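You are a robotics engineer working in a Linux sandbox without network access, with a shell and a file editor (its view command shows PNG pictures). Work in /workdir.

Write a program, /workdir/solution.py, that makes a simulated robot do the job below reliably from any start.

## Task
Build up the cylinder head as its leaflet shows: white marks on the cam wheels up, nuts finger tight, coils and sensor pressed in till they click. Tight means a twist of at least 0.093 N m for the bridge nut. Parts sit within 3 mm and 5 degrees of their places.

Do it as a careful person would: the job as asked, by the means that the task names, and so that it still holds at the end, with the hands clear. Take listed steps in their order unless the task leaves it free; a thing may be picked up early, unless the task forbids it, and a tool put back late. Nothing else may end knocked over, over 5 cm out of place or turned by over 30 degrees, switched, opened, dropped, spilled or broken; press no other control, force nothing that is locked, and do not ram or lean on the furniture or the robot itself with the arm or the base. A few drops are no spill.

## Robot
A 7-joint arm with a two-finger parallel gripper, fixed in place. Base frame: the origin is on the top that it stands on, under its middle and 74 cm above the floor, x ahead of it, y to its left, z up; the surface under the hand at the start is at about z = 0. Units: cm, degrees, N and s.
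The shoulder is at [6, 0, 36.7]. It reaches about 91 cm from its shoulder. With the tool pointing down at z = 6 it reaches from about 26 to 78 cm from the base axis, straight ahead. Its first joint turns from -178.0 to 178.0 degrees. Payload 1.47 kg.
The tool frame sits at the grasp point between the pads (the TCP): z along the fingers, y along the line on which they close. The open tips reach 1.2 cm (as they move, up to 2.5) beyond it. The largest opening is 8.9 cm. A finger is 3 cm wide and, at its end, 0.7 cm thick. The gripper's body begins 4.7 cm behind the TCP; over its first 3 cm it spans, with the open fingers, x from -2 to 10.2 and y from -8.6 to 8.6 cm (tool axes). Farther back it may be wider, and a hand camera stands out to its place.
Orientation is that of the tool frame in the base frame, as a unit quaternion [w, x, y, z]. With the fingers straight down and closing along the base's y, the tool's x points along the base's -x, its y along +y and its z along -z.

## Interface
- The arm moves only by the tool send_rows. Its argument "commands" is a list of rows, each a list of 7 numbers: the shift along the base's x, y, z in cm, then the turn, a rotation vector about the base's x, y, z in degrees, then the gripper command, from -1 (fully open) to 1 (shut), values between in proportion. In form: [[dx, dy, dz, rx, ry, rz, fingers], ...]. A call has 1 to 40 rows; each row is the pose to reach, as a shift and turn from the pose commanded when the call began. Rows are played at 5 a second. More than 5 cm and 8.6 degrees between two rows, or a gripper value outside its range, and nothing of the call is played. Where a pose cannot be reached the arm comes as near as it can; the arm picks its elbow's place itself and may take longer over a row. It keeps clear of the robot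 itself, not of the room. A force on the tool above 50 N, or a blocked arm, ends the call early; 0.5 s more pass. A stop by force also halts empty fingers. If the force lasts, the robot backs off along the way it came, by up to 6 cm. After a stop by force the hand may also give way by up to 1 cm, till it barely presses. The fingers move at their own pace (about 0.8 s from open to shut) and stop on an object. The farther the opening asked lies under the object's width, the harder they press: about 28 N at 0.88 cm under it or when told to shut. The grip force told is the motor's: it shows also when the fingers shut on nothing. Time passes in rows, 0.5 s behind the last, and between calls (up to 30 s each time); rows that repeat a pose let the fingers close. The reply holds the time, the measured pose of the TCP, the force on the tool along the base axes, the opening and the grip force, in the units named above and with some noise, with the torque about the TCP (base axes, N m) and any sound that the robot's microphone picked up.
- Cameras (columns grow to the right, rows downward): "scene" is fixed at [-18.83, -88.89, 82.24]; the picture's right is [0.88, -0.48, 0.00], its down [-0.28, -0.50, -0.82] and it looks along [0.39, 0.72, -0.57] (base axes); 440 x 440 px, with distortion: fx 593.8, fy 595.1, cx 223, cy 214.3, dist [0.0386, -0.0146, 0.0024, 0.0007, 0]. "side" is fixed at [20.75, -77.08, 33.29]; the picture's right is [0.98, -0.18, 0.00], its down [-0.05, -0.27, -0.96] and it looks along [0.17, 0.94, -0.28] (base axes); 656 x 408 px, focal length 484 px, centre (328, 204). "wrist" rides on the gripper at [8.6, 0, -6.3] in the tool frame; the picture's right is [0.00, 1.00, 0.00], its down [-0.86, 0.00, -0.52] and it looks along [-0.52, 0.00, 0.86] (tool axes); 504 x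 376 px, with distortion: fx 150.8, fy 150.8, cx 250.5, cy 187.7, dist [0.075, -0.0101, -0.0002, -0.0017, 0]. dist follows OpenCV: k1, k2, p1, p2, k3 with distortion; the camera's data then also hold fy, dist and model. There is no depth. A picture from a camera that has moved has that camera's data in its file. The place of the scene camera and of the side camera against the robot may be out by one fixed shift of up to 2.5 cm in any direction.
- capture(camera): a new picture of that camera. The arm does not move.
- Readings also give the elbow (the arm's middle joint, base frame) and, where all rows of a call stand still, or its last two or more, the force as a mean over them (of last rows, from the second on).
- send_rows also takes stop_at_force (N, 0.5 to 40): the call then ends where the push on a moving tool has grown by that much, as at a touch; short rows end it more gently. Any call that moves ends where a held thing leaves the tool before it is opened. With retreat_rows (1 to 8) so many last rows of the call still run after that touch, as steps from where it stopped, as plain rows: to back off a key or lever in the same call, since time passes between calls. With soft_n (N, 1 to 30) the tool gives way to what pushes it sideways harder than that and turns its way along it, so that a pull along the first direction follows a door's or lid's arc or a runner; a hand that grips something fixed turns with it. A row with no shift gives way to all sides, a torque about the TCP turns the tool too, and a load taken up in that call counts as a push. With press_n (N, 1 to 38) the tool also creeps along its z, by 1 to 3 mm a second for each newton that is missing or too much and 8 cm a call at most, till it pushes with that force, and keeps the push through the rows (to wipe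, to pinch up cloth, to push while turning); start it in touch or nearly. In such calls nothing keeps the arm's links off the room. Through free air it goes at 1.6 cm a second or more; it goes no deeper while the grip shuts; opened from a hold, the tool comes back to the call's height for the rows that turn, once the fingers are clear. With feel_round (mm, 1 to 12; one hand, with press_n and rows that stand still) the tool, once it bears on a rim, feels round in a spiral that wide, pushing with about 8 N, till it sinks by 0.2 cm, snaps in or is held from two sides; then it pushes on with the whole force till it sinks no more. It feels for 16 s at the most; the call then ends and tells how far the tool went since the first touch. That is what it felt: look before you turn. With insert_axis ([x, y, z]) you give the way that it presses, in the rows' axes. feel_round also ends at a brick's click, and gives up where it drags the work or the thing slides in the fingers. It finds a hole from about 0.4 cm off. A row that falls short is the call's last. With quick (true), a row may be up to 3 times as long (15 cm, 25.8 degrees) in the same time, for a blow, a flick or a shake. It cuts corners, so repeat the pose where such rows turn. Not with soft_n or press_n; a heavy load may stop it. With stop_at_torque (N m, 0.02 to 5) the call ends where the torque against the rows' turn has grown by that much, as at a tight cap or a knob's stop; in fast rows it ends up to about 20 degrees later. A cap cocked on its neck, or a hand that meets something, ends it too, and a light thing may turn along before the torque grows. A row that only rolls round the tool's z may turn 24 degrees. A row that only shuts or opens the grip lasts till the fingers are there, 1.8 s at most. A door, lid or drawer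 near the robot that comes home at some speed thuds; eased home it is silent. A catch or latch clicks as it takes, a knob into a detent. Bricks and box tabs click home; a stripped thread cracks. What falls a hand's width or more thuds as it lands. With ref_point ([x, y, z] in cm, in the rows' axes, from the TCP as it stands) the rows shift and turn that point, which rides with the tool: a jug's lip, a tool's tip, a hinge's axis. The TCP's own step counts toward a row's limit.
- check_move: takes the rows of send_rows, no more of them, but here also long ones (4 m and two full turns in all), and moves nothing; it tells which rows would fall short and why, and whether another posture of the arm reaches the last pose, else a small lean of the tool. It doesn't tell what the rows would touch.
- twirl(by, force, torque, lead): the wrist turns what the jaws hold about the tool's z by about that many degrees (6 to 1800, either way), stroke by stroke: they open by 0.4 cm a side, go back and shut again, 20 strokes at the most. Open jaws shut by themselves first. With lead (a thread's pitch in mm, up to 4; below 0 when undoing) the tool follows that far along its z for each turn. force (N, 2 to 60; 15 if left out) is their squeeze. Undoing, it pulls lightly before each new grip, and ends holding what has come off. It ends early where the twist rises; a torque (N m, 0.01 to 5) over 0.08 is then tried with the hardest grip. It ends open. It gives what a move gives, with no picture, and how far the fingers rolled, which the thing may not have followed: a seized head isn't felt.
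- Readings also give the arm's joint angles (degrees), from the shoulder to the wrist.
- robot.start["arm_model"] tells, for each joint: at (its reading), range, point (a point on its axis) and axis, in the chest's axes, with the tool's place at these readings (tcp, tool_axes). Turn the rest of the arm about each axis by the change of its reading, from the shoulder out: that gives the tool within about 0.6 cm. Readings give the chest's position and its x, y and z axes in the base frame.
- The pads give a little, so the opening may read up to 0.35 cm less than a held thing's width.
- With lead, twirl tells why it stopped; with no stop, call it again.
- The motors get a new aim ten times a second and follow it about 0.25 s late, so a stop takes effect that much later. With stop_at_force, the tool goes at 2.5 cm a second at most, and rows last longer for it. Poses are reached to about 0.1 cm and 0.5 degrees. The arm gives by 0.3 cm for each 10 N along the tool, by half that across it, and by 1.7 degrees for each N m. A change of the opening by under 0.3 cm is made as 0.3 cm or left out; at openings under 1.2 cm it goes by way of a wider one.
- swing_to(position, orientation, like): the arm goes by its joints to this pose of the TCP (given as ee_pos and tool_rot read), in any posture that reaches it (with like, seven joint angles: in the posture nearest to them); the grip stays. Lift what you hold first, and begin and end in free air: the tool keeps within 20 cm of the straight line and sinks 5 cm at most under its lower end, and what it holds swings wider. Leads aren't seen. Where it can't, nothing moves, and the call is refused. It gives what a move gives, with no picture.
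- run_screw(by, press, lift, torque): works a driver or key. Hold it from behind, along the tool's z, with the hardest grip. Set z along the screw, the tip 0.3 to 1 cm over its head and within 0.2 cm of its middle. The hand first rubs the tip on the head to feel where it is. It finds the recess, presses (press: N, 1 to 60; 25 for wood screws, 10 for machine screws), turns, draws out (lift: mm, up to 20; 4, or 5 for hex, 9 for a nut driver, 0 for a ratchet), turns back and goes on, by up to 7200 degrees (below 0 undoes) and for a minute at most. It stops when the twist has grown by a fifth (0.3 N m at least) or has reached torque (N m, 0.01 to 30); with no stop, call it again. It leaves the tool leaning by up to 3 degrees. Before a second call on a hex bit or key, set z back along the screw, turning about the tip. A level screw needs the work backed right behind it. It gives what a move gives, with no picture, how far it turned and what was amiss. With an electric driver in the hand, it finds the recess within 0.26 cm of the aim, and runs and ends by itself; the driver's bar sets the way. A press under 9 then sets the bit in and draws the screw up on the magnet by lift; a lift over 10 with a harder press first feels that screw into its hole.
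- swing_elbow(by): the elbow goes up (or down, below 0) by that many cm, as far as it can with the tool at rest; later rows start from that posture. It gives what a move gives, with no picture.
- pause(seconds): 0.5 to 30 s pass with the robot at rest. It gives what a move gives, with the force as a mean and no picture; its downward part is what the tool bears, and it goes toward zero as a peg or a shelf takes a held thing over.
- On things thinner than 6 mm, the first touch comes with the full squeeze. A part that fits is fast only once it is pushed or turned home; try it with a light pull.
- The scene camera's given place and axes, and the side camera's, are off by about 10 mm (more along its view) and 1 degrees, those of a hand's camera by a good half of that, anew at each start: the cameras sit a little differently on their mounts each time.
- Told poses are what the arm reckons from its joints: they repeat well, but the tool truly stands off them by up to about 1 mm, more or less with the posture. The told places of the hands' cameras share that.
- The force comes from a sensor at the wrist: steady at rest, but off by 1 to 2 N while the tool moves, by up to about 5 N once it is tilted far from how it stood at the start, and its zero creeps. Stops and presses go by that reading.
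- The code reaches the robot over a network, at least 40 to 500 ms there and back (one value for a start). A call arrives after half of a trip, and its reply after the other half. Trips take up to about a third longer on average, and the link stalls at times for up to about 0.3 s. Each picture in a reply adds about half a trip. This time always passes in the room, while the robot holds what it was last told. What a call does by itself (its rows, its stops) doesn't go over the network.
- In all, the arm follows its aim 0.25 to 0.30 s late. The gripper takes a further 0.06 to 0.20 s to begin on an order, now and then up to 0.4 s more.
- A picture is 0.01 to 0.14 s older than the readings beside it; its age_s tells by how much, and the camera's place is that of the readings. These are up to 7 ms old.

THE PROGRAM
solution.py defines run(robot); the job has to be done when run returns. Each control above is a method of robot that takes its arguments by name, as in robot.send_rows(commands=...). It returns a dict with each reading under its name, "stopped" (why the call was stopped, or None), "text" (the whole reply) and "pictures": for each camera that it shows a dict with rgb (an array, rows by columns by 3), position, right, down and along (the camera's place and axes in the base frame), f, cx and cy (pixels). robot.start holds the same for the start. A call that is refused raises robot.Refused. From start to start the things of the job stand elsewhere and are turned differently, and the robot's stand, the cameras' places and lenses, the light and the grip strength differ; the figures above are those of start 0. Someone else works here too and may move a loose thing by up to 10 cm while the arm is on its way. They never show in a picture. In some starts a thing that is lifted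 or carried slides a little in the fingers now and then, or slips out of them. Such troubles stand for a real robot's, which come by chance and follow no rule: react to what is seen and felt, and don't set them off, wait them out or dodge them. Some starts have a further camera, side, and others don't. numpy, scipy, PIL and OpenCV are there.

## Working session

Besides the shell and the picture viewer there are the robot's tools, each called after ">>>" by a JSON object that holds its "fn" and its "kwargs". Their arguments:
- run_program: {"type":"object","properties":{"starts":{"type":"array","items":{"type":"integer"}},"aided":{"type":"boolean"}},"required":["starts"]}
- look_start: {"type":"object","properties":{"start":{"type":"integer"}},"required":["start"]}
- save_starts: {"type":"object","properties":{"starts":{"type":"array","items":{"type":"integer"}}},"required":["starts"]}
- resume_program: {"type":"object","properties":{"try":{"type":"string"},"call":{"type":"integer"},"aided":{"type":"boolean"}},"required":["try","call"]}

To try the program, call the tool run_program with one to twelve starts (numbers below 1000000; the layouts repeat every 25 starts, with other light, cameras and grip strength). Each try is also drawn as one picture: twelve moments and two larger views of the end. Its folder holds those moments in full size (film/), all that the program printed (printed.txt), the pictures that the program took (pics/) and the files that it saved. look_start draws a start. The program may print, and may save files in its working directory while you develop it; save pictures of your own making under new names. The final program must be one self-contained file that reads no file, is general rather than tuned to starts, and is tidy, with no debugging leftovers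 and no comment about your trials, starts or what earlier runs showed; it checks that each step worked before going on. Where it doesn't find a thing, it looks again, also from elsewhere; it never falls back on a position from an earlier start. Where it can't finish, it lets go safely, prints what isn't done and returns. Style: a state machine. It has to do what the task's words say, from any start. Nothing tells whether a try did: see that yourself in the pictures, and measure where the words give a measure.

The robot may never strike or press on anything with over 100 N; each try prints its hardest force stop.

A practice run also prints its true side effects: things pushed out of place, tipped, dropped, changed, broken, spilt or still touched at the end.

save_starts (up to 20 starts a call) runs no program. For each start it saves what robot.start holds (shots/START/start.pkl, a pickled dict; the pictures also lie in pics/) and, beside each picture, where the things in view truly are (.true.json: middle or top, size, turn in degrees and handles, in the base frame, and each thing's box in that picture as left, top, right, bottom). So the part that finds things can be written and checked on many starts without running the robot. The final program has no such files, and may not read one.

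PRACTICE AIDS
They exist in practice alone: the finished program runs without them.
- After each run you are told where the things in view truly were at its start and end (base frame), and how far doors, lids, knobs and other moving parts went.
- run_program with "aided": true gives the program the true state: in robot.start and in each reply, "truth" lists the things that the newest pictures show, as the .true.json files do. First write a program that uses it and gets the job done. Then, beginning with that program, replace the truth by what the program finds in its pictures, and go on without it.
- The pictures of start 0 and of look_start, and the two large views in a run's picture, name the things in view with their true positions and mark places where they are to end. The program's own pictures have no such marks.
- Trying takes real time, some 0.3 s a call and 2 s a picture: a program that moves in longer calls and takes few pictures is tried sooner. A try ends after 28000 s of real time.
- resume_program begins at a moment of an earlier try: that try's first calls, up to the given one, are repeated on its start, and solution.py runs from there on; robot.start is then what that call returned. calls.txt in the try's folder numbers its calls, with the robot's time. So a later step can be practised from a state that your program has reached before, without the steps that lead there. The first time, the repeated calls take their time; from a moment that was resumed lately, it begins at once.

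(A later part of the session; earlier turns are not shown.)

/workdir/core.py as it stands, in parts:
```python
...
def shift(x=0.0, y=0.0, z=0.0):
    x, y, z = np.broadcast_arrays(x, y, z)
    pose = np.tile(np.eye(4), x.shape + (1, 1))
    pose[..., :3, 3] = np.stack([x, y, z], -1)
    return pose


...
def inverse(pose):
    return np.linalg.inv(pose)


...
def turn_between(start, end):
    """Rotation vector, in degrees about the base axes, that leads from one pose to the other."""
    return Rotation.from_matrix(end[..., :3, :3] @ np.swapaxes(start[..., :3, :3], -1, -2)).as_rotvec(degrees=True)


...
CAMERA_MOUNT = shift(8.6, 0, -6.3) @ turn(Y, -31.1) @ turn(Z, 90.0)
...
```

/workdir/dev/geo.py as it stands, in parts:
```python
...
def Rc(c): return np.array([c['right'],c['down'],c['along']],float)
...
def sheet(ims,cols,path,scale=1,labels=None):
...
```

>>> {"fn": "run_program", "kwargs": {"starts": [12,13,14,15,16,17,18,19,20,21,22,23]}}

```text
start 12: the program ran to its end; ended at 25 s after 17 calls; force stops 0; side effects: none; picture: runs/013_start12/film.png
truly, at the start (base frame, cm): cylinder head middle [28.0, 28.3, 6.3], turned -90.0 degrees; bucket tappet middle [14.7, -5.5, 1.3], turned 37.0 degrees; bucket tappet middle [21.5, 0.0, 2.3], turned 90.0 degrees; bucket tappet middle [28.2, 12.1, 1.3], turned -151.0 degrees; bucket tappet middle [43.2, -19.7, 1.3], turned 139.0 degrees; bucket tappet middle [34.6, -2.1, 1.3], turned 99.0 degrees; bucket tappet middle [37.9, 11.9, 1.3], turned -16.0 degrees; bucket tappet middle [33.1, -11.8, 1.3], turned -88.0 degrees; bucket tappet middle [32.2, -19.9, 1.3], turned 17.0 degrees; inlet camshaft middle [34.5, 69.1, 4.0], turned -106.0 degrees; exhaust camshaft middle [43.3, 66.5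, 4.0], turned -106.0 degrees; bearing bridge middle [24.2, 74.5, 1.1], turned -175.0 degrees; bearing bridge middle [12.3, 52.1, 1.1], turned -18.0 degrees; bridge nut middle [56.5, 0.9, 0.7], turned -111.0 degrees; bridge nut middle [52.3, -5.7, 0.7], turned -59.0 degrees; bridge nut middle [48.3, -19.8, 0.7], turned -152.0 degrees
truly, at the end (base frame, cm): cylinder head middle [28.0, 28.3, 6.3], turned -90.0 degrees; bucket tappet middle [14.7, -5.5, 1.3], turned 37.0 degrees; bucket tappet middle [21.5, 0.0, 2.3], turned 90.0 degrees; bucket tappet middle [28.2, 12.1, 1.3], turned -151.0 degrees; bucket tappet middle [43.2, -19.7, 1.3], turned 139.0 degrees; bucket tappet middle [34.6, -2.1, 1.3], turned 99.0 degrees; bucket tappet middle [37.9, 11.9, 1.3], turned -16.0 degrees; bucket tappet middle [33.1, -11.8, 1.3], turned -88.0 degrees; bucket tappet middle [32.2, -19.9, 1.3], turned 17.0 degrees; inlet camshaft middle [34.5, 69.1, 4.0], turned -106.0 degrees; exhaust camshaft middle [43.3, 66.5, 4.0], turned -106.0 degrees; bearing bridge middle [24.2, 74.5, 1.1], turned -175.0 degrees; bearing bridge middle [12.3, 52.1, 1.1], turned -18.0 degrees; bridge nut middle [56.5, 0.9, 0.7], turned -111.0 degrees; bridge nut middle [52.3, -5.7, 0.7], turned -59.0 degrees; bridge nut middle [48.3, -19.8, 0.7], turned -152.0 degrees

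start 13: the program ran to its end; ended at 20 s after 17 calls; force stops 0; side effects: none; picture: runs/013_start13/film.png
truly, at the start (base frame, cm): cylinder head middle [28.0, -11.7, 6.3], turned -90.0 degrees; bucket tappet middle [35.1, -28.7, 1.3], turned -100.0 degrees; bucket tappet middle [34.8, -49.1, 1.3], turned -33.0 degrees; bucket tappet middle [35.5, -41.4, 1.3], turned -26.0 degrees; bucket tappet middle [50.4, -59.9, 1.3], turned -15.0 degrees; bucket tappet middle [8.8, -57.5, 1.3], turned -8.0 degrees; bucket tappet middle [50.2, -47.3, 1.3], turned -140.0 degrees; bucket tappet middle [29.3, -65.1, 1.3], turned 130.0 degrees; bucket tappet middle [27.6, -57.4, 1.3], turned -5.0 degrees; inlet camshaft middle [33.6, 23.0, 4.0], turned -90.0 degrees; exhaust camshaft middle [42.8, 23.0, 4.0], turned -90.0 degrees; bearing bridge middle [16.2, 12.1, 1.1], turned -154.0 degrees; bearing bridge middle [14.9, 33.4, 1.1], turned -153.0 degrees; bridge nut middle [21.9, -58.8, 0.7], turned 93.0 degrees; bridge nut middle [40.0, -29.5, 0.7], turned -34.0 degrees; bridge nut middle [44.1, -59.1, 0.7], turned -159.0 degrees
truly, at the end (base frame, cm): cylinder head middle [28.0, -11.7, 6.3], turned -90.0 degrees; bucket tappet middle [35.1, -28.7, 1.3], turned -100.0 degrees; bucket tappet middle [34.8, -49.1, 1.3], turned -33.0 degrees; bucket tappet middle [35.5, -41.4, 1.3], turned -26.0 degrees; bucket tappet middle [50.4, -59.9, 1.3], turned -15.0 degrees; bucket tappet middle [8.8, -57.5, 1.3], turned -8.0 degrees; bucket tappet middle [50.2, -47.3, 1.3], turned -140.0 degrees; bucket tappet middle [29.3, -65.1, 1.3], turned 130.0 degrees; bucket tappet middle [27.6, -57.4, 1.3], turned -5.0 degrees; inlet camshaft middle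 [33.6, 23.0, 4.0], turned -90.0 degrees; exhaust camshaft middle [42.8, 23.0, 4.0], turned -90.0 degrees; bearing bridge middle [16.2, 12.1, 1.1], turned -154.0 degrees; bearing bridge middle [14.9, 33.4, 1.1], turned -153.0 degrees; bridge nut middle [21.9, -58.8, 0.7], turned 93.0 degrees; bridge nut middle [40.0, -29.5, 0.7], turned -34.0 degrees; bridge nut middle [44.1, -59.1, 0.7], turned -159.0 degrees

start 14: the program ran to its end; ended at 23 s after 17 calls; force stops 0; side effects: none; picture: runs/013_start14/film.png
truly, at the start (base frame, cm): cylinder head middle [27.6, 28.9, 6.3], turned -89.0 degrees; bucket tappet middle [11.0, 23.6, 1.3], turned -177.0 degrees; bucket tappet middle [57.4, 1.5, 1.3], turned -59.0 degrees; bucket tappet middle [21.5, -6.0, 2.3], turned 90.0 degrees; bucket tappet middle [34.0, 4.9, 1.3], turned -18.0 degrees; bucket tappet middle [34.2, -8.5, 1.3], turned -50.0 degrees; bucket tappet middle [36.6, 12.5, 1.3], turned -138.0 degrees; bucket tappet middle [30.0, -19.8, 1.3], turned -27.0 degrees; bucket tappet middle [14.0, -22.3, 1.3], turned -160.0 degrees; inlet camshaft middle [32.1, 62.9, 4.0], turned -91.0 degrees; exhaust camshaft middle [41.3, 62.8, 4.0], turned -91.0 degrees; bearing bridge middle [5.9, 52.0, 1.1], turned -77.0 degrees; bearing bridge middle [17.5, 65.3, 1.1], turned -14.0 degrees; bridge nut middle [49.6, -5.7, 0.7], turned 100.0 degrees; bridge nut middle [51.0, -14.5, 0.7], turned -7.0 degrees; bridge nut middle [35.8, -13.3, 0.7], turned -41.0 degrees
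truly, at the end (base frame, cm): cylinder head middle [27.6, 28.9, 6.3], turned -89.0 degrees; bucket tappet middle [11.0, 23.6, 1.3], turned -177.0 degrees; bucket tappet middle [57.4, 1.5, 1.3], turned -59.0 degrees; bucket tappet middle [21.5, -6.0, 2.3], turned 90.0 degrees; bucket tappet middle [34.0, 4.9, 1.3], turned -18.0 degrees; bucket tappet middle [34.2, -8.5, 1.3], turned -50.0 degrees; bucket tappet middle [36.6, 12.5, 1.3], turned -138.0 degrees; bucket tappet middle [30.0, -19.8, 1.3], turned -27.0 degrees; bucket tappet middle [14.0, -22.3, 1.3], turned -160.0 degrees; inlet camshaft middle [32.1, 62.9, 4.0], turned -91.0 degrees; exhaust camshaft middle [41.3, 62.8, 4.0], turned -91.0 degrees; bearing bridge middle [5.9, 52.0, 1.1], turned -77.0 degrees; bearing bridge middle [17.5, 65.3, 1.1], turned -14.0 degrees; bridge nut middle [49.6, -5.7, 0.7], turned 100.0 degrees; bridge nut middle [51.0, -14.5, 0.7], turned -7.0 degrees; bridge nut middle [35.8, -13.3, 0.7], turned -41.0 degrees

start 15: the program ran to its end; ended at 22 s after 17 calls; force stops 0; side effects: none; picture: runs/013_start15/film.png
truly, at the start (base frame, cm): cylinder head middle [26.2, 11.9, 6.3], turned -81.0 degrees; bucket tappet middle [33.9, -17.4, 1.3], turned 20.0 degrees; bucket tappet middle [29.9, -40.1, 1.3], turned 161.0 degrees; bucket tappet middle [11.8, -27.6, 1.3], turned 46.0 degrees; bucket tappet middle [33.7, -29.4, 1.3], turned 117.0 degrees; bucket tappet middle [33.2, -23.9, 1.3], turned -53.0 degrees; bucket tappet middle [42.0, -1.2, 1.3], turned -46.0 degrees; bucket tappet middle [35.9, -44.9, 1.3], turned 120.0 degrees; bucket tappet middle [26.3, -32.5, 2.3], turned 89.0 degrees; inlet camshaft middle [36.4, 46.5, 4.0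], turned -94.0 degrees; exhaust camshaft middle [45.5, 45.9, 4.0], turned -94.0 degrees; bearing bridge middle [11.7, 38.8, 1.1], turned -169.0 degrees; bearing bridge middle [26.8, 40.1, 1.1], turned 2.0 degrees; bridge nut middle [41.3, 16.6, 0.7], turned 38.0 degrees; bridge nut middle [50.9, -37.9, 0.7], turned 104.0 degrees; bridge nut middle [50.9, -17.0, 0.7], turned -139.0 degrees
truly, at the end (base frame, cm): cylinder head middle [26.2, 11.9, 6.3], turned -81.0 degrees; bucket tappet middle [33.9, -17.4, 1.3], turned 20.0 degrees; bucket tappet middle [29.9, -40.1, 1.3], turned 161.0 degrees; bucket tappet middle [11.8, -27.6, 1.3], turned 46.0 degrees; bucket tappet middle [33.7, -29.4, 1.3], turned 117.0 degrees; bucket tappet middle [33.2, -23.9, 1.3], turned -53.0 degrees; bucket tappet middle [42.0, -1.2, 1.3], turned -46.0 degrees; bucket tappet middle [35.9, -44.9, 1.3], turned 120.0 degrees; bucket tappet middle [26.3, -32.5, 2.3], turned 89.0 degrees; inlet camshaft middle [36.4, 46.5, 4.0], turned -94.0 degrees; exhaust camshaft middle [45.5, 45.9, 4.0], turned -94.0 degrees; bearing bridge middle [11.7, 38.8, 1.1], turned -169.0 degrees; bearing bridge middle [26.8, 40.1, 1.1], turned 2.0 degrees; bridge nut middle [41.3, 16.6, 0.7], turned 38.0 degrees; bridge nut middle [50.9, -37.9, 0.7], turned 104.0 degrees; bridge nut middle [50.9, -17.0, 0.7], turned -139.0 degrees

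start 16: the program ran to its end; ended at 22 s after 17 calls; force stops 0; side effects: none; picture: runs/013_start16/film.png
truly, at the start (base frame, cm): cylinder head middle [29.2, 17.5, 6.3], turned 176.0 degrees; bucket tappet middle [32.8, -30.1, 1.3], turned -157.0 degrees; bucket tappet middle [40.7, 3.6, 1.3], turned -51.0 degrees; bucket tappet middle [7.2, -24.1, 1.3], turned -31.0 degrees; bucket tappet middle [15.5, -30.9, 2.3], turned 95.0 degrees; bucket tappet middle [31.5, -23.6, 1.3], turned 57.0 degrees; bucket tappet middle [26.2, 0.7, 1.3], turned -150.0 degrees; bucket tappet middle [33.7, 0.2, 1.3], turned -58.0 degrees; bucket tappet middle [37.3, -43.9, 1.3], turned 113.0 degrees; inlet camshaft middle [31.1, 51.9, 2.2], turned -85.0 degrees; exhaust camshaft middle [47.0, 42.5, 2.4], turned 2.0 degrees; bearing bridge middle [21.9, 40.0, 1.1], turned 8.0 degrees; bearing bridge middle [2.7, 32.0, 1.1], turned -137.0 degrees; bridge nut middle [24.8, -39.5, 0.7], turned 151.0 degrees; bridge nut middle [30.6, -13.5, 0.7], turned -67.0 degrees; bridge nut middle [26.0, -4.5, 0.7], turned -156.0 degrees
truly, at the end (base frame, cm): cylinder head middle [29.2, 17.5, 6.3], turned 176.0 degrees; bucket tappet middle [32.8, -30.1, 1.3], turned -157.0 degrees; bucket tappet middle [40.7, 3.6, 1.3], turned -51.0 degrees; bucket tappet middle [7.2, -24.1, 1.3], turned -31.0 degrees; bucket tappet middle [15.5, -30.9, 2.3], turned 95.0 degrees; bucket tappet middle [31.5, -23.6, 1.3], turned 57.0 degrees; bucket tappet middle [26.2, 0.7, 1.3], turned -150.0 degrees; bucket tappet middle [33.7, 0.2, 1.3], turned -58.0 degrees; bucket tappet middle [37.3, -43.9, 1.3], turned 113.0 degrees; inlet camshaft middle [31.1, 51.9, 2.2], turned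 -85.0 degrees; exhaust camshaft middle [47.0, 42.5, 2.4], turned 2.0 degrees; bearing bridge middle [21.9, 40.0, 1.1], turned 8.0 degrees; bearing bridge middle [2.7, 32.0, 1.1], turned -137.0 degrees; bridge nut middle [24.8, -39.5, 0.7], turned 151.0 degrees; bridge nut middle [30.6, -13.5, 0.7], turned -67.0 degrees; bridge nut middle [26.0, -4.5, 0.7], turned -156.0 degrees

start 17: the program ran to its end; ended at 21 s after 17 calls; force stops 0; side effects: none; picture: runs/013_start17/film.png
truly, at the start (base frame, cm): cylinder head middle [28.0, 8.3, 6.3], turned -90.0 degrees; bucket tappet middle [42.3, -0.5, 1.3], turned 143.0 degrees; bucket tappet middle [34.5, -32.0, 1.3], turned 1.0 degrees; bucket tappet middle [36.9, -37.9, 1.3], turned 23.0 degrees; bucket tappet middle [46.8, -40.6, 1.3], turned 110.0 degrees; bucket tappet middle [43.9, -8.5, 1.3], turned -166.0 degrees; bucket tappet middle [34.6, -15.1, 1.3], turned -129.0 degrees; bucket tappet middle [34.6, -23.9, 1.3], turned 158.0 degrees; bucket tappet middle [20.5, -42.5, 1.3], turned 1.0 degrees; inlet camshaft middle [32.3, 47.1, 4.0], turned -85.0 degrees; exhaust camshaft middle [41.5, 47.9, 4.0], turned -85.0 degrees; bearing bridge middle [8.9, 38.9, 1.1], turned -93.0 degrees; bearing bridge middle [15.7, 25.2, 1.1], turned -94.0 degrees; bridge nut middle [40.2, 13.1, 0.7], turned 8.0 degrees; bridge nut middle [43.6, 18.7, 0.7], turned -86.0 degrees; bridge nut middle [52.4, -30.0, 0.7], turned 9.0 degrees
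truly, at the end (base frame, cm): cylinder head middle [28.0, 8.3, 6.3], turned -90.0 degrees; bucket tappet middle [42.3, -0.5, 1.3], turned 143.0 degrees; bucket tappet middle [34.5, -32.0, 1.3], turned 1.0 degrees; bucket tappet middle [36.9, -37.9, 1.3], turned 23.0 degrees; bucket tappet middle [46.8, -40.6, 1.3], turned 110.0 degrees; bucket tappet middle [43.9, -8.5, 1.3], turned -166.0 degrees; bucket tappet middle [34.6, -15.1, 1.3], turned -129.0 degrees; bucket tappet middle [34.6, -23.9, 1.3], turned 158.0 degrees; bucket tappet middle [20.5, -42.5, 1.3], turned 1.0 degrees; inlet camshaft middle [32.3, 47.1, 4.0], turned -85.0 degrees; exhaust camshaft middle [41.5, 47.9, 4.0], turned -85.0 degrees; bearing bridge middle [8.9, 38.9, 1.1], turned -93.0 degrees; bearing bridge middle [15.7, 25.2, 1.1], turned -94.0 degrees; bridge nut middle [40.2, 13.1, 0.7], turned 8.0 degrees; bridge nut middle [43.6, 18.7, 0.7], turned -86.0 degrees; bridge nut middle [52.4, -30.0, 0.7], turned 9.0 degrees

start 18: the program ran to its end; ended at 23 s after 17 calls; force stops 0; side effects: none; picture: runs/013_start18/film.png
truly, at the start (base frame, cm): cylinder head middle [29.8, 9.5, 6.3], turned -88.0 degrees; bucket tappet middle [22.8, -9.5, 1.3], turned -84.0 degrees; bucket tappet middle [31.5, -30.7, 1.3], turned 31.0 degrees; bucket tappet middle [27.7, -19.7, 1.3], turned -160.0 degrees; bucket tappet middle [28.6, -43.5, 1.3], turned -123.0 degrees; bucket tappet middle [29.5, -10.7, 1.3], turned -136.0 degrees; bucket tappet middle [50.8, -41.0, 1.3], turned -70.0 degrees; bucket tappet middle [12.4, -38.4, 1.3], turned 106.0 degrees; bucket tappet middle [51.4, -17.2, 1.3], turned 54.0 degrees; inlet camshaft middle [33.4, 40.5, 4.0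], turned -90.0 degrees; exhaust camshaft middle [56.3, 47.1, 2.3], turned 95.0 degrees; bearing bridge middle [4.8, 23.0, 1.1], turned -95.0 degrees; bearing bridge middle [16.1, 43.8, 1.1], turned -155.0 degrees; bridge nut middle [25.7, -31.8, 0.7], turned 116.0 degrees; bridge nut middle [27.4, -37.9, 0.7], turned -102.0 degrees; bridge nut middle [23.5, -38.8, 0.7], turned 19.0 degrees
truly, at the end (base frame, cm): cylinder head middle [29.8, 9.5, 6.3], turned -88.0 degrees; bucket tappet middle [22.8, -9.5, 1.3], turned -84.0 degrees; bucket tappet middle [31.5, -30.7, 1.3], turned 31.0 degrees; bucket tappet middle [27.7, -19.7, 1.3], turned -160.0 degrees; bucket tappet middle [28.6, -43.5, 1.3], turned -123.0 degrees; bucket tappet middle [29.5, -10.7, 1.3], turned -136.0 degrees; bucket tappet middle [50.8, -41.0, 1.3], turned -70.0 degrees; bucket tappet middle [12.4, -38.4, 1.3], turned 106.0 degrees; bucket tappet middle [51.4, -17.2, 1.3], turned 54.0 degrees; inlet camshaft middle [33.4, 40.5, 4.0], turned -90.0 degrees; exhaust camshaft middle [56.3, 47.1, 2.3], turned 95.0 degrees; bearing bridge middle [4.8, 23.0, 1.1], turned -95.0 degrees; bearing bridge middle [16.1, 43.8, 1.1], turned -155.0 degrees; bridge nut middle [25.7, -31.8, 0.7], turned 116.0 degrees; bridge nut middle [27.4, -37.9, 0.7], turned -102.0 degrees; bridge nut middle [23.5, -38.8, 0.7], turned 19.0 degrees

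start 19: the program ran to its end; ended at 25 s after 17 calls; force stops 0; side effects: none; picture: runs/013_start19/film.png
truly, at the start (base frame, cm): cylinder head middle [27.2, 28.5, 6.3], turned -90.0 degrees; bucket tappet middle [35.0, 4.0, 1.3], turned 133.0 degrees; bucket tappet middle [42.5, -21.0, 1.3], turned 72.0 degrees; bucket tappet middle [7.1, -17.6, 1.3], turned 101.0 degrees; bucket tappet middle [42.0, 20.0, 1.3], turned -110.0 degrees; bucket tappet middle [35.2, -1.5, 1.3], turned -36.0 degrees; bucket tappet middle [22.9, -17.3, 1.3], turned -44.0 degrees; bucket tappet middle [54.3, 3.9, 1.3], turned -28.0 degrees; bucket tappet middle [30.0, -18.9, 1.3], turned 21.0 degrees; inlet camshaft middle [13.1, 71.2, 2.3], turned 11.0 degrees; exhaust camshaft middle [46.1, 66.3, 4.0], turned -100.0 degrees; bearing bridge middle [12.7, 48.2, 1.1], turned -87.0 degrees; bearing bridge middle [15.2, 57.2, 1.1], turned 59.0 degrees; bridge nut middle [43.3, 13.4, 0.7], turned 115.0 degrees; bridge nut middle [48.5, -3.0, 0.7], turned -81.0 degrees; bridge nut middle [34.6, -12.4, 0.7], turned -142.0 degrees
truly, at the end (base frame, cm): cylinder head middle [27.2, 28.5, 6.3], turned -90.0 degrees; bucket tappet middle [35.0, 4.0, 1.3], turned 133.0 degrees; bucket tappet middle [42.5, -21.0, 1.3], turned 72.0 degrees; bucket tappet middle [7.1, -17.6, 1.3], turned 101.0 degrees; bucket tappet middle [42.0, 20.0, 1.3], turned -110.0 degrees; bucket tappet middle [35.2, -1.5, 1.3], turned -36.0 degrees; bucket tappet middle [22.9, -17.3, 1.3], turned -44.0 degrees; bucket tappet middle [54.3, 3.9, 1.3], turned -28.0 degrees; bucket tappet middle [30.0, -18.9, 1.3], turned 21.0 degrees; inlet camshaft middle [13.1, 71.2, 2.3], turned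 11.0 degrees; exhaust camshaft middle [46.1, 66.3, 4.0], turned -100.0 degrees; bearing bridge middle [12.7, 48.2, 1.1], turned -87.0 degrees; bearing bridge middle [15.2, 57.2, 1.1], turned 59.0 degrees; bridge nut middle [43.3, 13.4, 0.7], turned 115.0 degrees; bridge nut middle [34.6, -12.4, 0.7], turned -142.0 degrees; bridge nut middle [35.0, -24.3, 0.7], turned -3.0 degrees

start 20: the program ran to its end; ended at 21 s after 17 calls; force stops 0; side effects: none; picture: runs/013_start20/film.png
truly, at the start (base frame, cm): cylinder head middle [28.0, 18.3, 6.3], turned -90.0 degrees; bucket tappet middle [15.8, -29.9, 1.3], turned -35.0 degrees; bucket tappet middle [43.2, 16.1, 1.3], turned 62.0 degrees; bucket tappet middle [35.2, -13.5, 1.3], turned 8.0 degrees; bucket tappet middle [56.9, -6.1, 1.3], turned 50.0 degrees; bucket tappet middle [42.7, 2.6, 1.3], turned -174.0 degrees; bucket tappet middle [34.0, -5.4, 1.3], turned -158.0 degrees; bucket tappet middle [34.3, 1.8, 1.3], turned 173.0 degrees; bucket tappet middle [12.4, -23.7, 1.3], turned 79.0 degrees; inlet camshaft middle [30.8, 58.6, 4.0], turned -102.0 degrees; exhaust camshaft middle [53.7, 57.1, 2.3], turned 72.0 degrees; bearing bridge middle [30.5, 36.6, 1.1], turned -106.0 degrees; bearing bridge middle [4.7, 52.5, 1.1], turned -18.0 degrees; bridge nut middle [52.9, -20.8, 0.7], turned 132.0 degrees; bridge nut middle [27.0, -30.5, 0.7], turned 114.0 degrees; bridge nut middle [43.6, -31.2, 0.7], turned 156.0 degrees
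truly, at the end (base frame, cm): cylinder head middle [28.0, 18.3, 6.3], turned -90.0 degrees; bucket tappet middle [15.8, -29.9, 1.3], turned -35.0 degrees; bucket tappet middle [43.2, 16.1, 1.3], turned 62.0 degrees; bucket tappet middle [35.2, -13.5, 1.3], turned 8.0 degrees; bucket tappet middle [56.9, -6.1, 1.3], turned 50.0 degrees; bucket tappet middle [42.7, 2.6, 1.3], turned -174.0 degrees; bucket tappet middle [34.0, -5.4, 1.3], turned -158.0 degrees; bucket tappet middle [34.3, 1.8, 1.3], turned 173.0 degrees; bucket tappet middle [12.4, -23.7, 1.3], turned 79.0 degrees; inlet camshaft middle [30.8, 58.6, 4.0], turned -102.0 degrees; exhaust camshaft middle [53.7, 57.1, 2.3], turned 72.0 degrees; bearing bridge middle [30.5, 36.6, 1.1], turned -106.0 degrees; bearing bridge middle [4.7, 52.5, 1.1], turned -18.0 degrees; bridge nut middle [52.9, -20.8, 0.7], turned 132.0 degrees; bridge nut middle [27.0, -30.5, 0.7], turned 114.0 degrees; bridge nut middle [43.6, -31.2, 0.7], turned 156.0 degrees

start 21: the program ran to its end; ended at 23 s after 17 calls; force stops 0; side effects: none; picture: runs/013_start21/film.png
truly, at the start (base frame, cm): cylinder head middle [26.2, 19.8, 6.3], turned -91.0 degrees; bucket tappet middle [29.5, 2.8, 1.3], turned -92.0 degrees; bucket tappet middle [35.5, -0.7, 1.3], turned -142.0 degrees; bucket tappet middle [21.5, -16.0, 2.3], turned 90.0 degrees; bucket tappet middle [34.6, -20.5, 1.3], turned -134.0 degrees; bucket tappet middle [33.8, -10.2, 1.3], turned 148.0 degrees; bucket tappet middle [23.6, -35.8, 1.3], turned 49.0 degrees; bucket tappet middle [51.8, -5.1, 1.3], turned -86.0 degrees; bucket tappet middle [50.4, -27.7, 1.3], turned 162.0 degrees; inlet camshaft middle [31.8, 54.1, 4.0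], turned -103.0 degrees; exhaust camshaft middle [53.7, 58.5, 2.3], turned -73.0 degrees; bearing bridge middle [7.6, 35.3, 1.1], turned -137.0 degrees; bearing bridge middle [15.3, 59.4, 1.1], turned 26.0 degrees; bridge nut middle [41.0, 22.5, 0.7], turned 62.0 degrees; bridge nut middle [14.9, 2.6, 0.7], turned -166.0 degrees; bridge nut middle [33.5, -15.1, 0.7], turned 107.0 degrees
truly, at the end (base frame, cm): cylinder head middle [26.2, 19.8, 6.3], turned -91.0 degrees; bucket tappet middle [29.5, 2.8, 1.3], turned -92.0 degrees; bucket tappet middle [35.5, -0.7, 1.3], turned -142.0 degrees; bucket tappet middle [21.5, -16.0, 2.3], turned 90.0 degrees; bucket tappet middle [34.6, -20.5, 1.3], turned -134.0 degrees; bucket tappet middle [33.8, -10.2, 1.3], turned 148.0 degrees; bucket tappet middle [23.6, -35.8, 1.3], turned 49.0 degrees; bucket tappet middle [51.8, -5.1, 1.3], turned -86.0 degrees; bucket tappet middle [50.4, -27.7, 1.3], turned 162.0 degrees; inlet camshaft middle [31.8, 54.1, 4.0], turned -103.0 degrees; exhaust camshaft middle [53.7, 58.5, 2.3], turned -73.0 degrees; bearing bridge middle [7.6, 35.3, 1.1], turned -137.0 degrees; bearing bridge middle [15.3, 59.4, 1.1], turned 26.0 degrees; bridge nut middle [41.0, 22.5, 0.7], turned 62.0 degrees; bridge nut middle [14.9, 2.6, 0.7], turned -166.0 degrees; bridge nut middle [33.5, -15.1, 0.7], turned 107.0 degrees

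start 22: the program ran to its end; ended at 24 s after 17 calls; force stops 0; side effects: none; picture: runs/013_start22/film.png
truly, at the start (base frame, cm): cylinder head middle [33.0, 1.2, 6.3], turned -140.0 degrees; bucket tappet middle [-8.3, -25.5, 1.3], turned 175.0 degrees; bucket tappet middle [27.8, -22.7, 1.3], turned -111.0 degrees; bucket tappet middle [8.5, -18.5, 2.3], turned 39.0 degrees; bucket tappet middle [14.6, -35.3, 1.3], turned -13.0 degrees; bucket tappet middle [2.4, -32.9, 1.3], turned 91.0 degrees; bucket tappet middle [22.5, -24.7, 1.3], turned 136.0 degrees; bucket tappet middle [35.9, -46.2, 1.3], turned -88.0 degrees; bucket tappet middle [19.1, -31.3, 1.3], turned 148.0 degrees; inlet camshaft middle [67.8, 19.3, 4.0], turned -119.0 degrees; exhaust camshaft middle [75.9, 14.9, 4.0], turned -119.0 degrees; bearing bridge middle [55.8, 26.9, 1.1], turned -51.0 degrees; bearing bridge middle [44.2, 20.3, 1.1], turned 33.0 degrees; bridge nut middle [35.9, -22.4, 0.7], turned -152.0 degrees; bridge nut middle [33.8, -17.8, 0.7], turned -21.0 degrees; bridge nut middle [40.5, -19.7, 0.7], turned 126.0 degrees
truly, at the end (base frame, cm): cylinder head middle [33.0, 1.2, 6.3], turned -140.0 degrees; bucket tappet middle [-8.3, -25.5, 1.3], turned 175.0 degrees; bucket tappet middle [27.8, -22.7, 1.3], turned -111.0 degrees; bucket tappet middle [8.5, -18.5, 2.3], turned 39.0 degrees; bucket tappet middle [14.6, -35.3, 1.3], turned -13.0 degrees; bucket tappet middle [2.4, -32.9, 1.3], turned 91.0 degrees; bucket tappet middle [22.5, -24.7, 1.3], turned 136.0 degrees; bucket tappet middle [35.9, -46.2, 1.3], turned -88.0 degrees; bucket tappet middle [19.1, -31.3, 1.3], turned 148.0 degrees; inlet camshaft middle [67.8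, 19.3, 4.0], turned -119.0 degrees; exhaust camshaft middle [75.9, 14.9, 4.0], turned -119.0 degrees; bearing bridge middle [55.8, 26.9, 1.1], turned -51.0 degrees; bearing bridge middle [44.2, 20.3, 1.1], turned 33.0 degrees; bridge nut middle [35.9, -22.4, 0.7], turned -152.0 degrees; bridge nut middle [33.8, -17.8, 0.7], turned -21.0 degrees; bridge nut middle [40.5, -19.7, 0.7], turned 126.0 degrees

start 23: the program ran to its end; ended at 26 s after 17 calls; force stops 0; side effects: none; picture: runs/013_start23/film.png
truly, at the start (base frame, cm): cylinder head middle [34.4, 14.1, 6.3], turned 92.0 degrees; bucket tappet middle [18.9, 9.4, 1.3], turned -10.0 degrees; bucket tappet middle [27.5, -2.4, 1.3], turned 29.0 degrees; bucket tappet middle [5.8, -32.7, 1.3], turned -33.0 degrees; bucket tappet middle [33.1, -30.3, 1.3], turned -56.0 degrees; bucket tappet middle [37.0, -8.6, 1.3], turned 169.0 degrees; bucket tappet middle [33.6, -38.1, 1.3], turned -177.0 degrees; bucket tappet middle [46.5, -43.7, 1.3], turned 48.0 degrees; bucket tappet middle [28.5, -36.8, 1.3], turned -1.0 degrees; inlet camshaft middle [31.7, 42.9, 4.0], turned -99.0 degrees; exhaust camshaft middle [52.0, 48.4, 2.3], turned 71.0 degrees; bearing bridge middle [22.1, 40.5, 1.1], turned 0.0 degrees; bearing bridge middle [11.9, 34.3, 1.1], turned 144.0 degrees; bridge nut middle [38.6, -1.8, 0.7], turned -130.0 degrees; bridge nut middle [13.6, -41.7, 0.7], turned 101.0 degrees; bridge nut middle [22.8, -6.9, 0.7], turned 4.0 degrees
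truly, at the end (base frame, cm): cylinder head middle [34.4, 14.1, 6.3], turned 92.0 degrees; bucket tappet middle [18.9, 9.4, 1.3], turned -10.0 degrees; bucket tappet middle [27.5, -2.4, 1.3], turned 29.0 degrees; bucket tappet middle [5.8, -32.7, 1.3], turned -33.0 degrees; bucket tappet middle [33.1, -30.3, 1.3], turned -56.0 degrees; bucket tappet middle [37.0, -8.6, 1.3], turned 169.0 degrees; bucket tappet middle [33.6, -38.1, 1.3], turned -177.0 degrees; bucket tappet middle [46.5, -43.7, 1.3], turned 48.0 degrees; bucket tappet middle [28.5, -36.8, 1.3], turned -1.0 degrees; inlet camshaft middle [31.7, 42.9, 4.0], turned -99.0 degrees; exhaust camshaft middle [52.0, 48.4, 2.3], turned 71.0 degrees; bearing bridge middle [22.1, 40.5, 1.1], turned 0.0 degrees; bearing bridge middle [11.9, 34.3, 1.1], turned 144.0 degrees; bridge nut middle [38.6, -1.8, 0.7], turned -130.0 degrees; bridge nut middle [13.6, -41.7, 0.7], turned 101.0 degrees; bridge nut middle [22.8, -6.9, 0.7], turned 4.0 degrees
```

```bash
cd /workdir
cat > /tmp/a.py <<'E'
import sys; sys.path.insert(0,'dev'); sys.path.insert(0,'.')
from geo import *
from core import *
np.set_printoptions(linewidth=200,suppress=True,precision=2)
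M=[]
for s in range(40):
    st=pickle.load(open(f'shots/{s}/start.pkl','rb')); c=st['pictures']['wrist']
    w,x,y,z=st['tool_rot']; T=shift(*st['ee_pos']); T[:3,:3]=Rot.from_quat([x,y,z,w]).as_matrix()
    C=shift(*c['position']); C[:3,:3]=Rc(c).T; m=inverse(CAMERA_MOUNT)@inverse(T)@C
    M.append([*m[:3,3],*turn_between(np.eye(4),m),c['f'],c['fy'],c['cx'],c['cy'],*c['dist'][:2],*c['rgb'].shape[:2]])
M=np.array(M); print(M.min(0),M.max(0),sep='\n'); print(c['right'],c['position'])
ims=[]
for s in range(24):
    S=pickle.load(open(f'runs/{"006" if s<12 else "013"}_start{s}/survey.pkl','rb'))
    A=np.concatenate([c['rgb'][:210,100:400].reshape(-1,3) for c in S[1:7]]).astype(float)
    warm=(A[:,0]-A[:,2])/(A[:,0]+A[:,2]+10); t=np.median(A[warm>0.15],0)
    palm=np.median(np.concatenate([c['rgb'][358:374,200:300].reshape(-1,3) for c in S]),0)
    b=A[(A.min(1)>150)&(A.max(1)<250)&(warm<0.1)]; wh=np.median(b,0)
    print(s,t,t/t[1],palm/palm[1],wh/wh[1],t/wh/(t/wh)[1],t/palm/(t/palm)[1])
    ims.append(S[3]['rgb'])
sheet(ims,6,'v/a.png',0.62,labels=range(24))
E
python3 /tmp/a.py
```

```text
[ -0.06  -0.08  -0.02  -0.2   -0.18  -0.12 150.8  150.8  250.5  187.7    0.07  -0.01 376.   504.  ]
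[  0.05   0.02   0.37   0.12   0.09   0.11 150.8  150.8  250.5  187.7    0.07  -0.01 376.   504.  ]
[-0.  1.  0.] [ 0.23 39.1  37.76]
0 [154. 121.  95.] [1.27 1.   0.79] [0.99 1.   1.  ] [1.   1.   0.98] [1.27 1.   0.8 ] [1.28 1.   0.79]
1 [113.  87.  66.] [1.3  1.   0.76] [1.03 1.   0.97] [1.02 1.   0.96] [1.27 1.   0.79] [1.25 1.   0.78]
2 [115.  89.  69.] [1.29 1.   0.78] [1.02 1.   0.94] [1.01 1.   0.97] [1.28 1.   0.8 ] [1.27 1.   0.83]
3 [106.  75.  54.] [1.41 1.   0.72] [1.1  1.   0.92] [1.1  1.   0.92] [1.28 1.   0.78] [1.29 1.   0.78]
4 [115.  90.  67.] [1.28 1.   0.74] [0.98 1.   0.93] [1.01 1.   0.94] [1.26 1.   0.8 ] [1.3 1.  0.8]
5 [113.  90.  72.] [1.26 1.   0.8 ] [0.99 1.   1.03] [0.99 1.   1.01] [1.27 1.   0.8 ] [1.27 1.   0.78]
6 [119.  89.  65.] [1.34 1.   0.73] [1.12 1.   0.88] [1.05 1.   0.92] [1.27 1.   0.8 ] [1.2  1.   0.83]
7 [95. 73. 56.] [1.3  1.   0.77] [1.03 1.   0.98] [1.03 1.   0.96] [1.27 1.   0.8 ] [1.27 1.   0.78]
8 [89. 73. 58.] [1.22 1.   0.79] [0.94 1.   1.03] [0.96 1.   1.  ] [1.27 1.   0.79] [1.29 1.   0.77]
9 [135. 104.  79.] [1.3  1.   0.76] [1.01 1.   0.99] [1.02 1.   0.97] [1.28 1.   0.79] [1.28 1.   0.76]
10 [118.  91.  64.] [1.3 1.  0.7] [1.04 1.   0.91] [1.03 1.   0.9 ] [1.26 1.   0.78] [1.24 1.   0.77]
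11 [96. 78. 61.] [1.23 1.   0.78] [1.02 1.   0.96] [0.98 1.   0.97] [1.25 1.   0.8 ] [1.21 1.   0.81]
12 [131.  98.  73.] [1.34 1.   0.74] [1.05 1.   0.95] [1.03 1.   0.96] [1.29 1.   0.78] [1.27 1.   0.78]
13 [113.  85.  65.] [1.33 1.   0.76] [1.04 1.   0.93] [1.05 1.   0.94] [1.27 1.   0.81] [1.28 1.   0.82]
14 [120.  90.  70.] [1.33 1.   0.78] [1.05 1.   0.99] [1.04 1.   0.99] [1.28 1.   0.79] [1.27 1.   0.78]
15 [105.  81.  61.] [1.3  1.   0.75] [1.07 1.   0.91] [1.03 1.   0.94] [1.26 1.   0.8 ] [1.21 1.   0.83]
16 [119.  90.  65.] [1.32 1.   0.72] [1.04 1.   0.92] [1.04 1.   0.9 ] [1.27 1.   0.8 ] [1.27 1.   0.79]
17 [128.  95.  70.] [1.35 1.   0.74] [1.05 1.   0.94] [1.06 1.   0.92] [1.28 1.   0.8 ] [1.28 1.   0.79]
18 [118.  91.  67.] [1.3  1.   0.74] [1.04 1.   0.94] [1.03 1.   0.92] [1.25 1.   0.8 ] [1.24 1.   0.78]
19 [99. 75. 57.] [1.32 1.   0.76] [1.04 1.   0.96] [1.05 1.   0.95] [1.26 1.   0.8 ] [1.27 1.   0.79]
20 [106.  81.  62.] [1.31 1.   0.77] [1.03 1.   0.99] [1.03 1.   0.95] [1.27 1.   0.81] [1.27 1.   0.78]
21 [110.  87.  68.] [1.26 1.   0.78] [0.99 1.   0.99] [1.   1.   0.97] [1.27 1.   0.81] [1.28 1.   0.79]
22 [122.  89.  63.] [1.37 1.   0.71] [1.09 1.   0.92] [1.06 1.   0.9 ] [1.29 1.   0.78] [1.26 1.   0.77]
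23 [85. 61. 45.] [1.39 1.   0.74] [1.11 1.   0.92] [1.07 1.   0.94] [1.31 1.   0.78] [1.26 1.   0.8 ]
```

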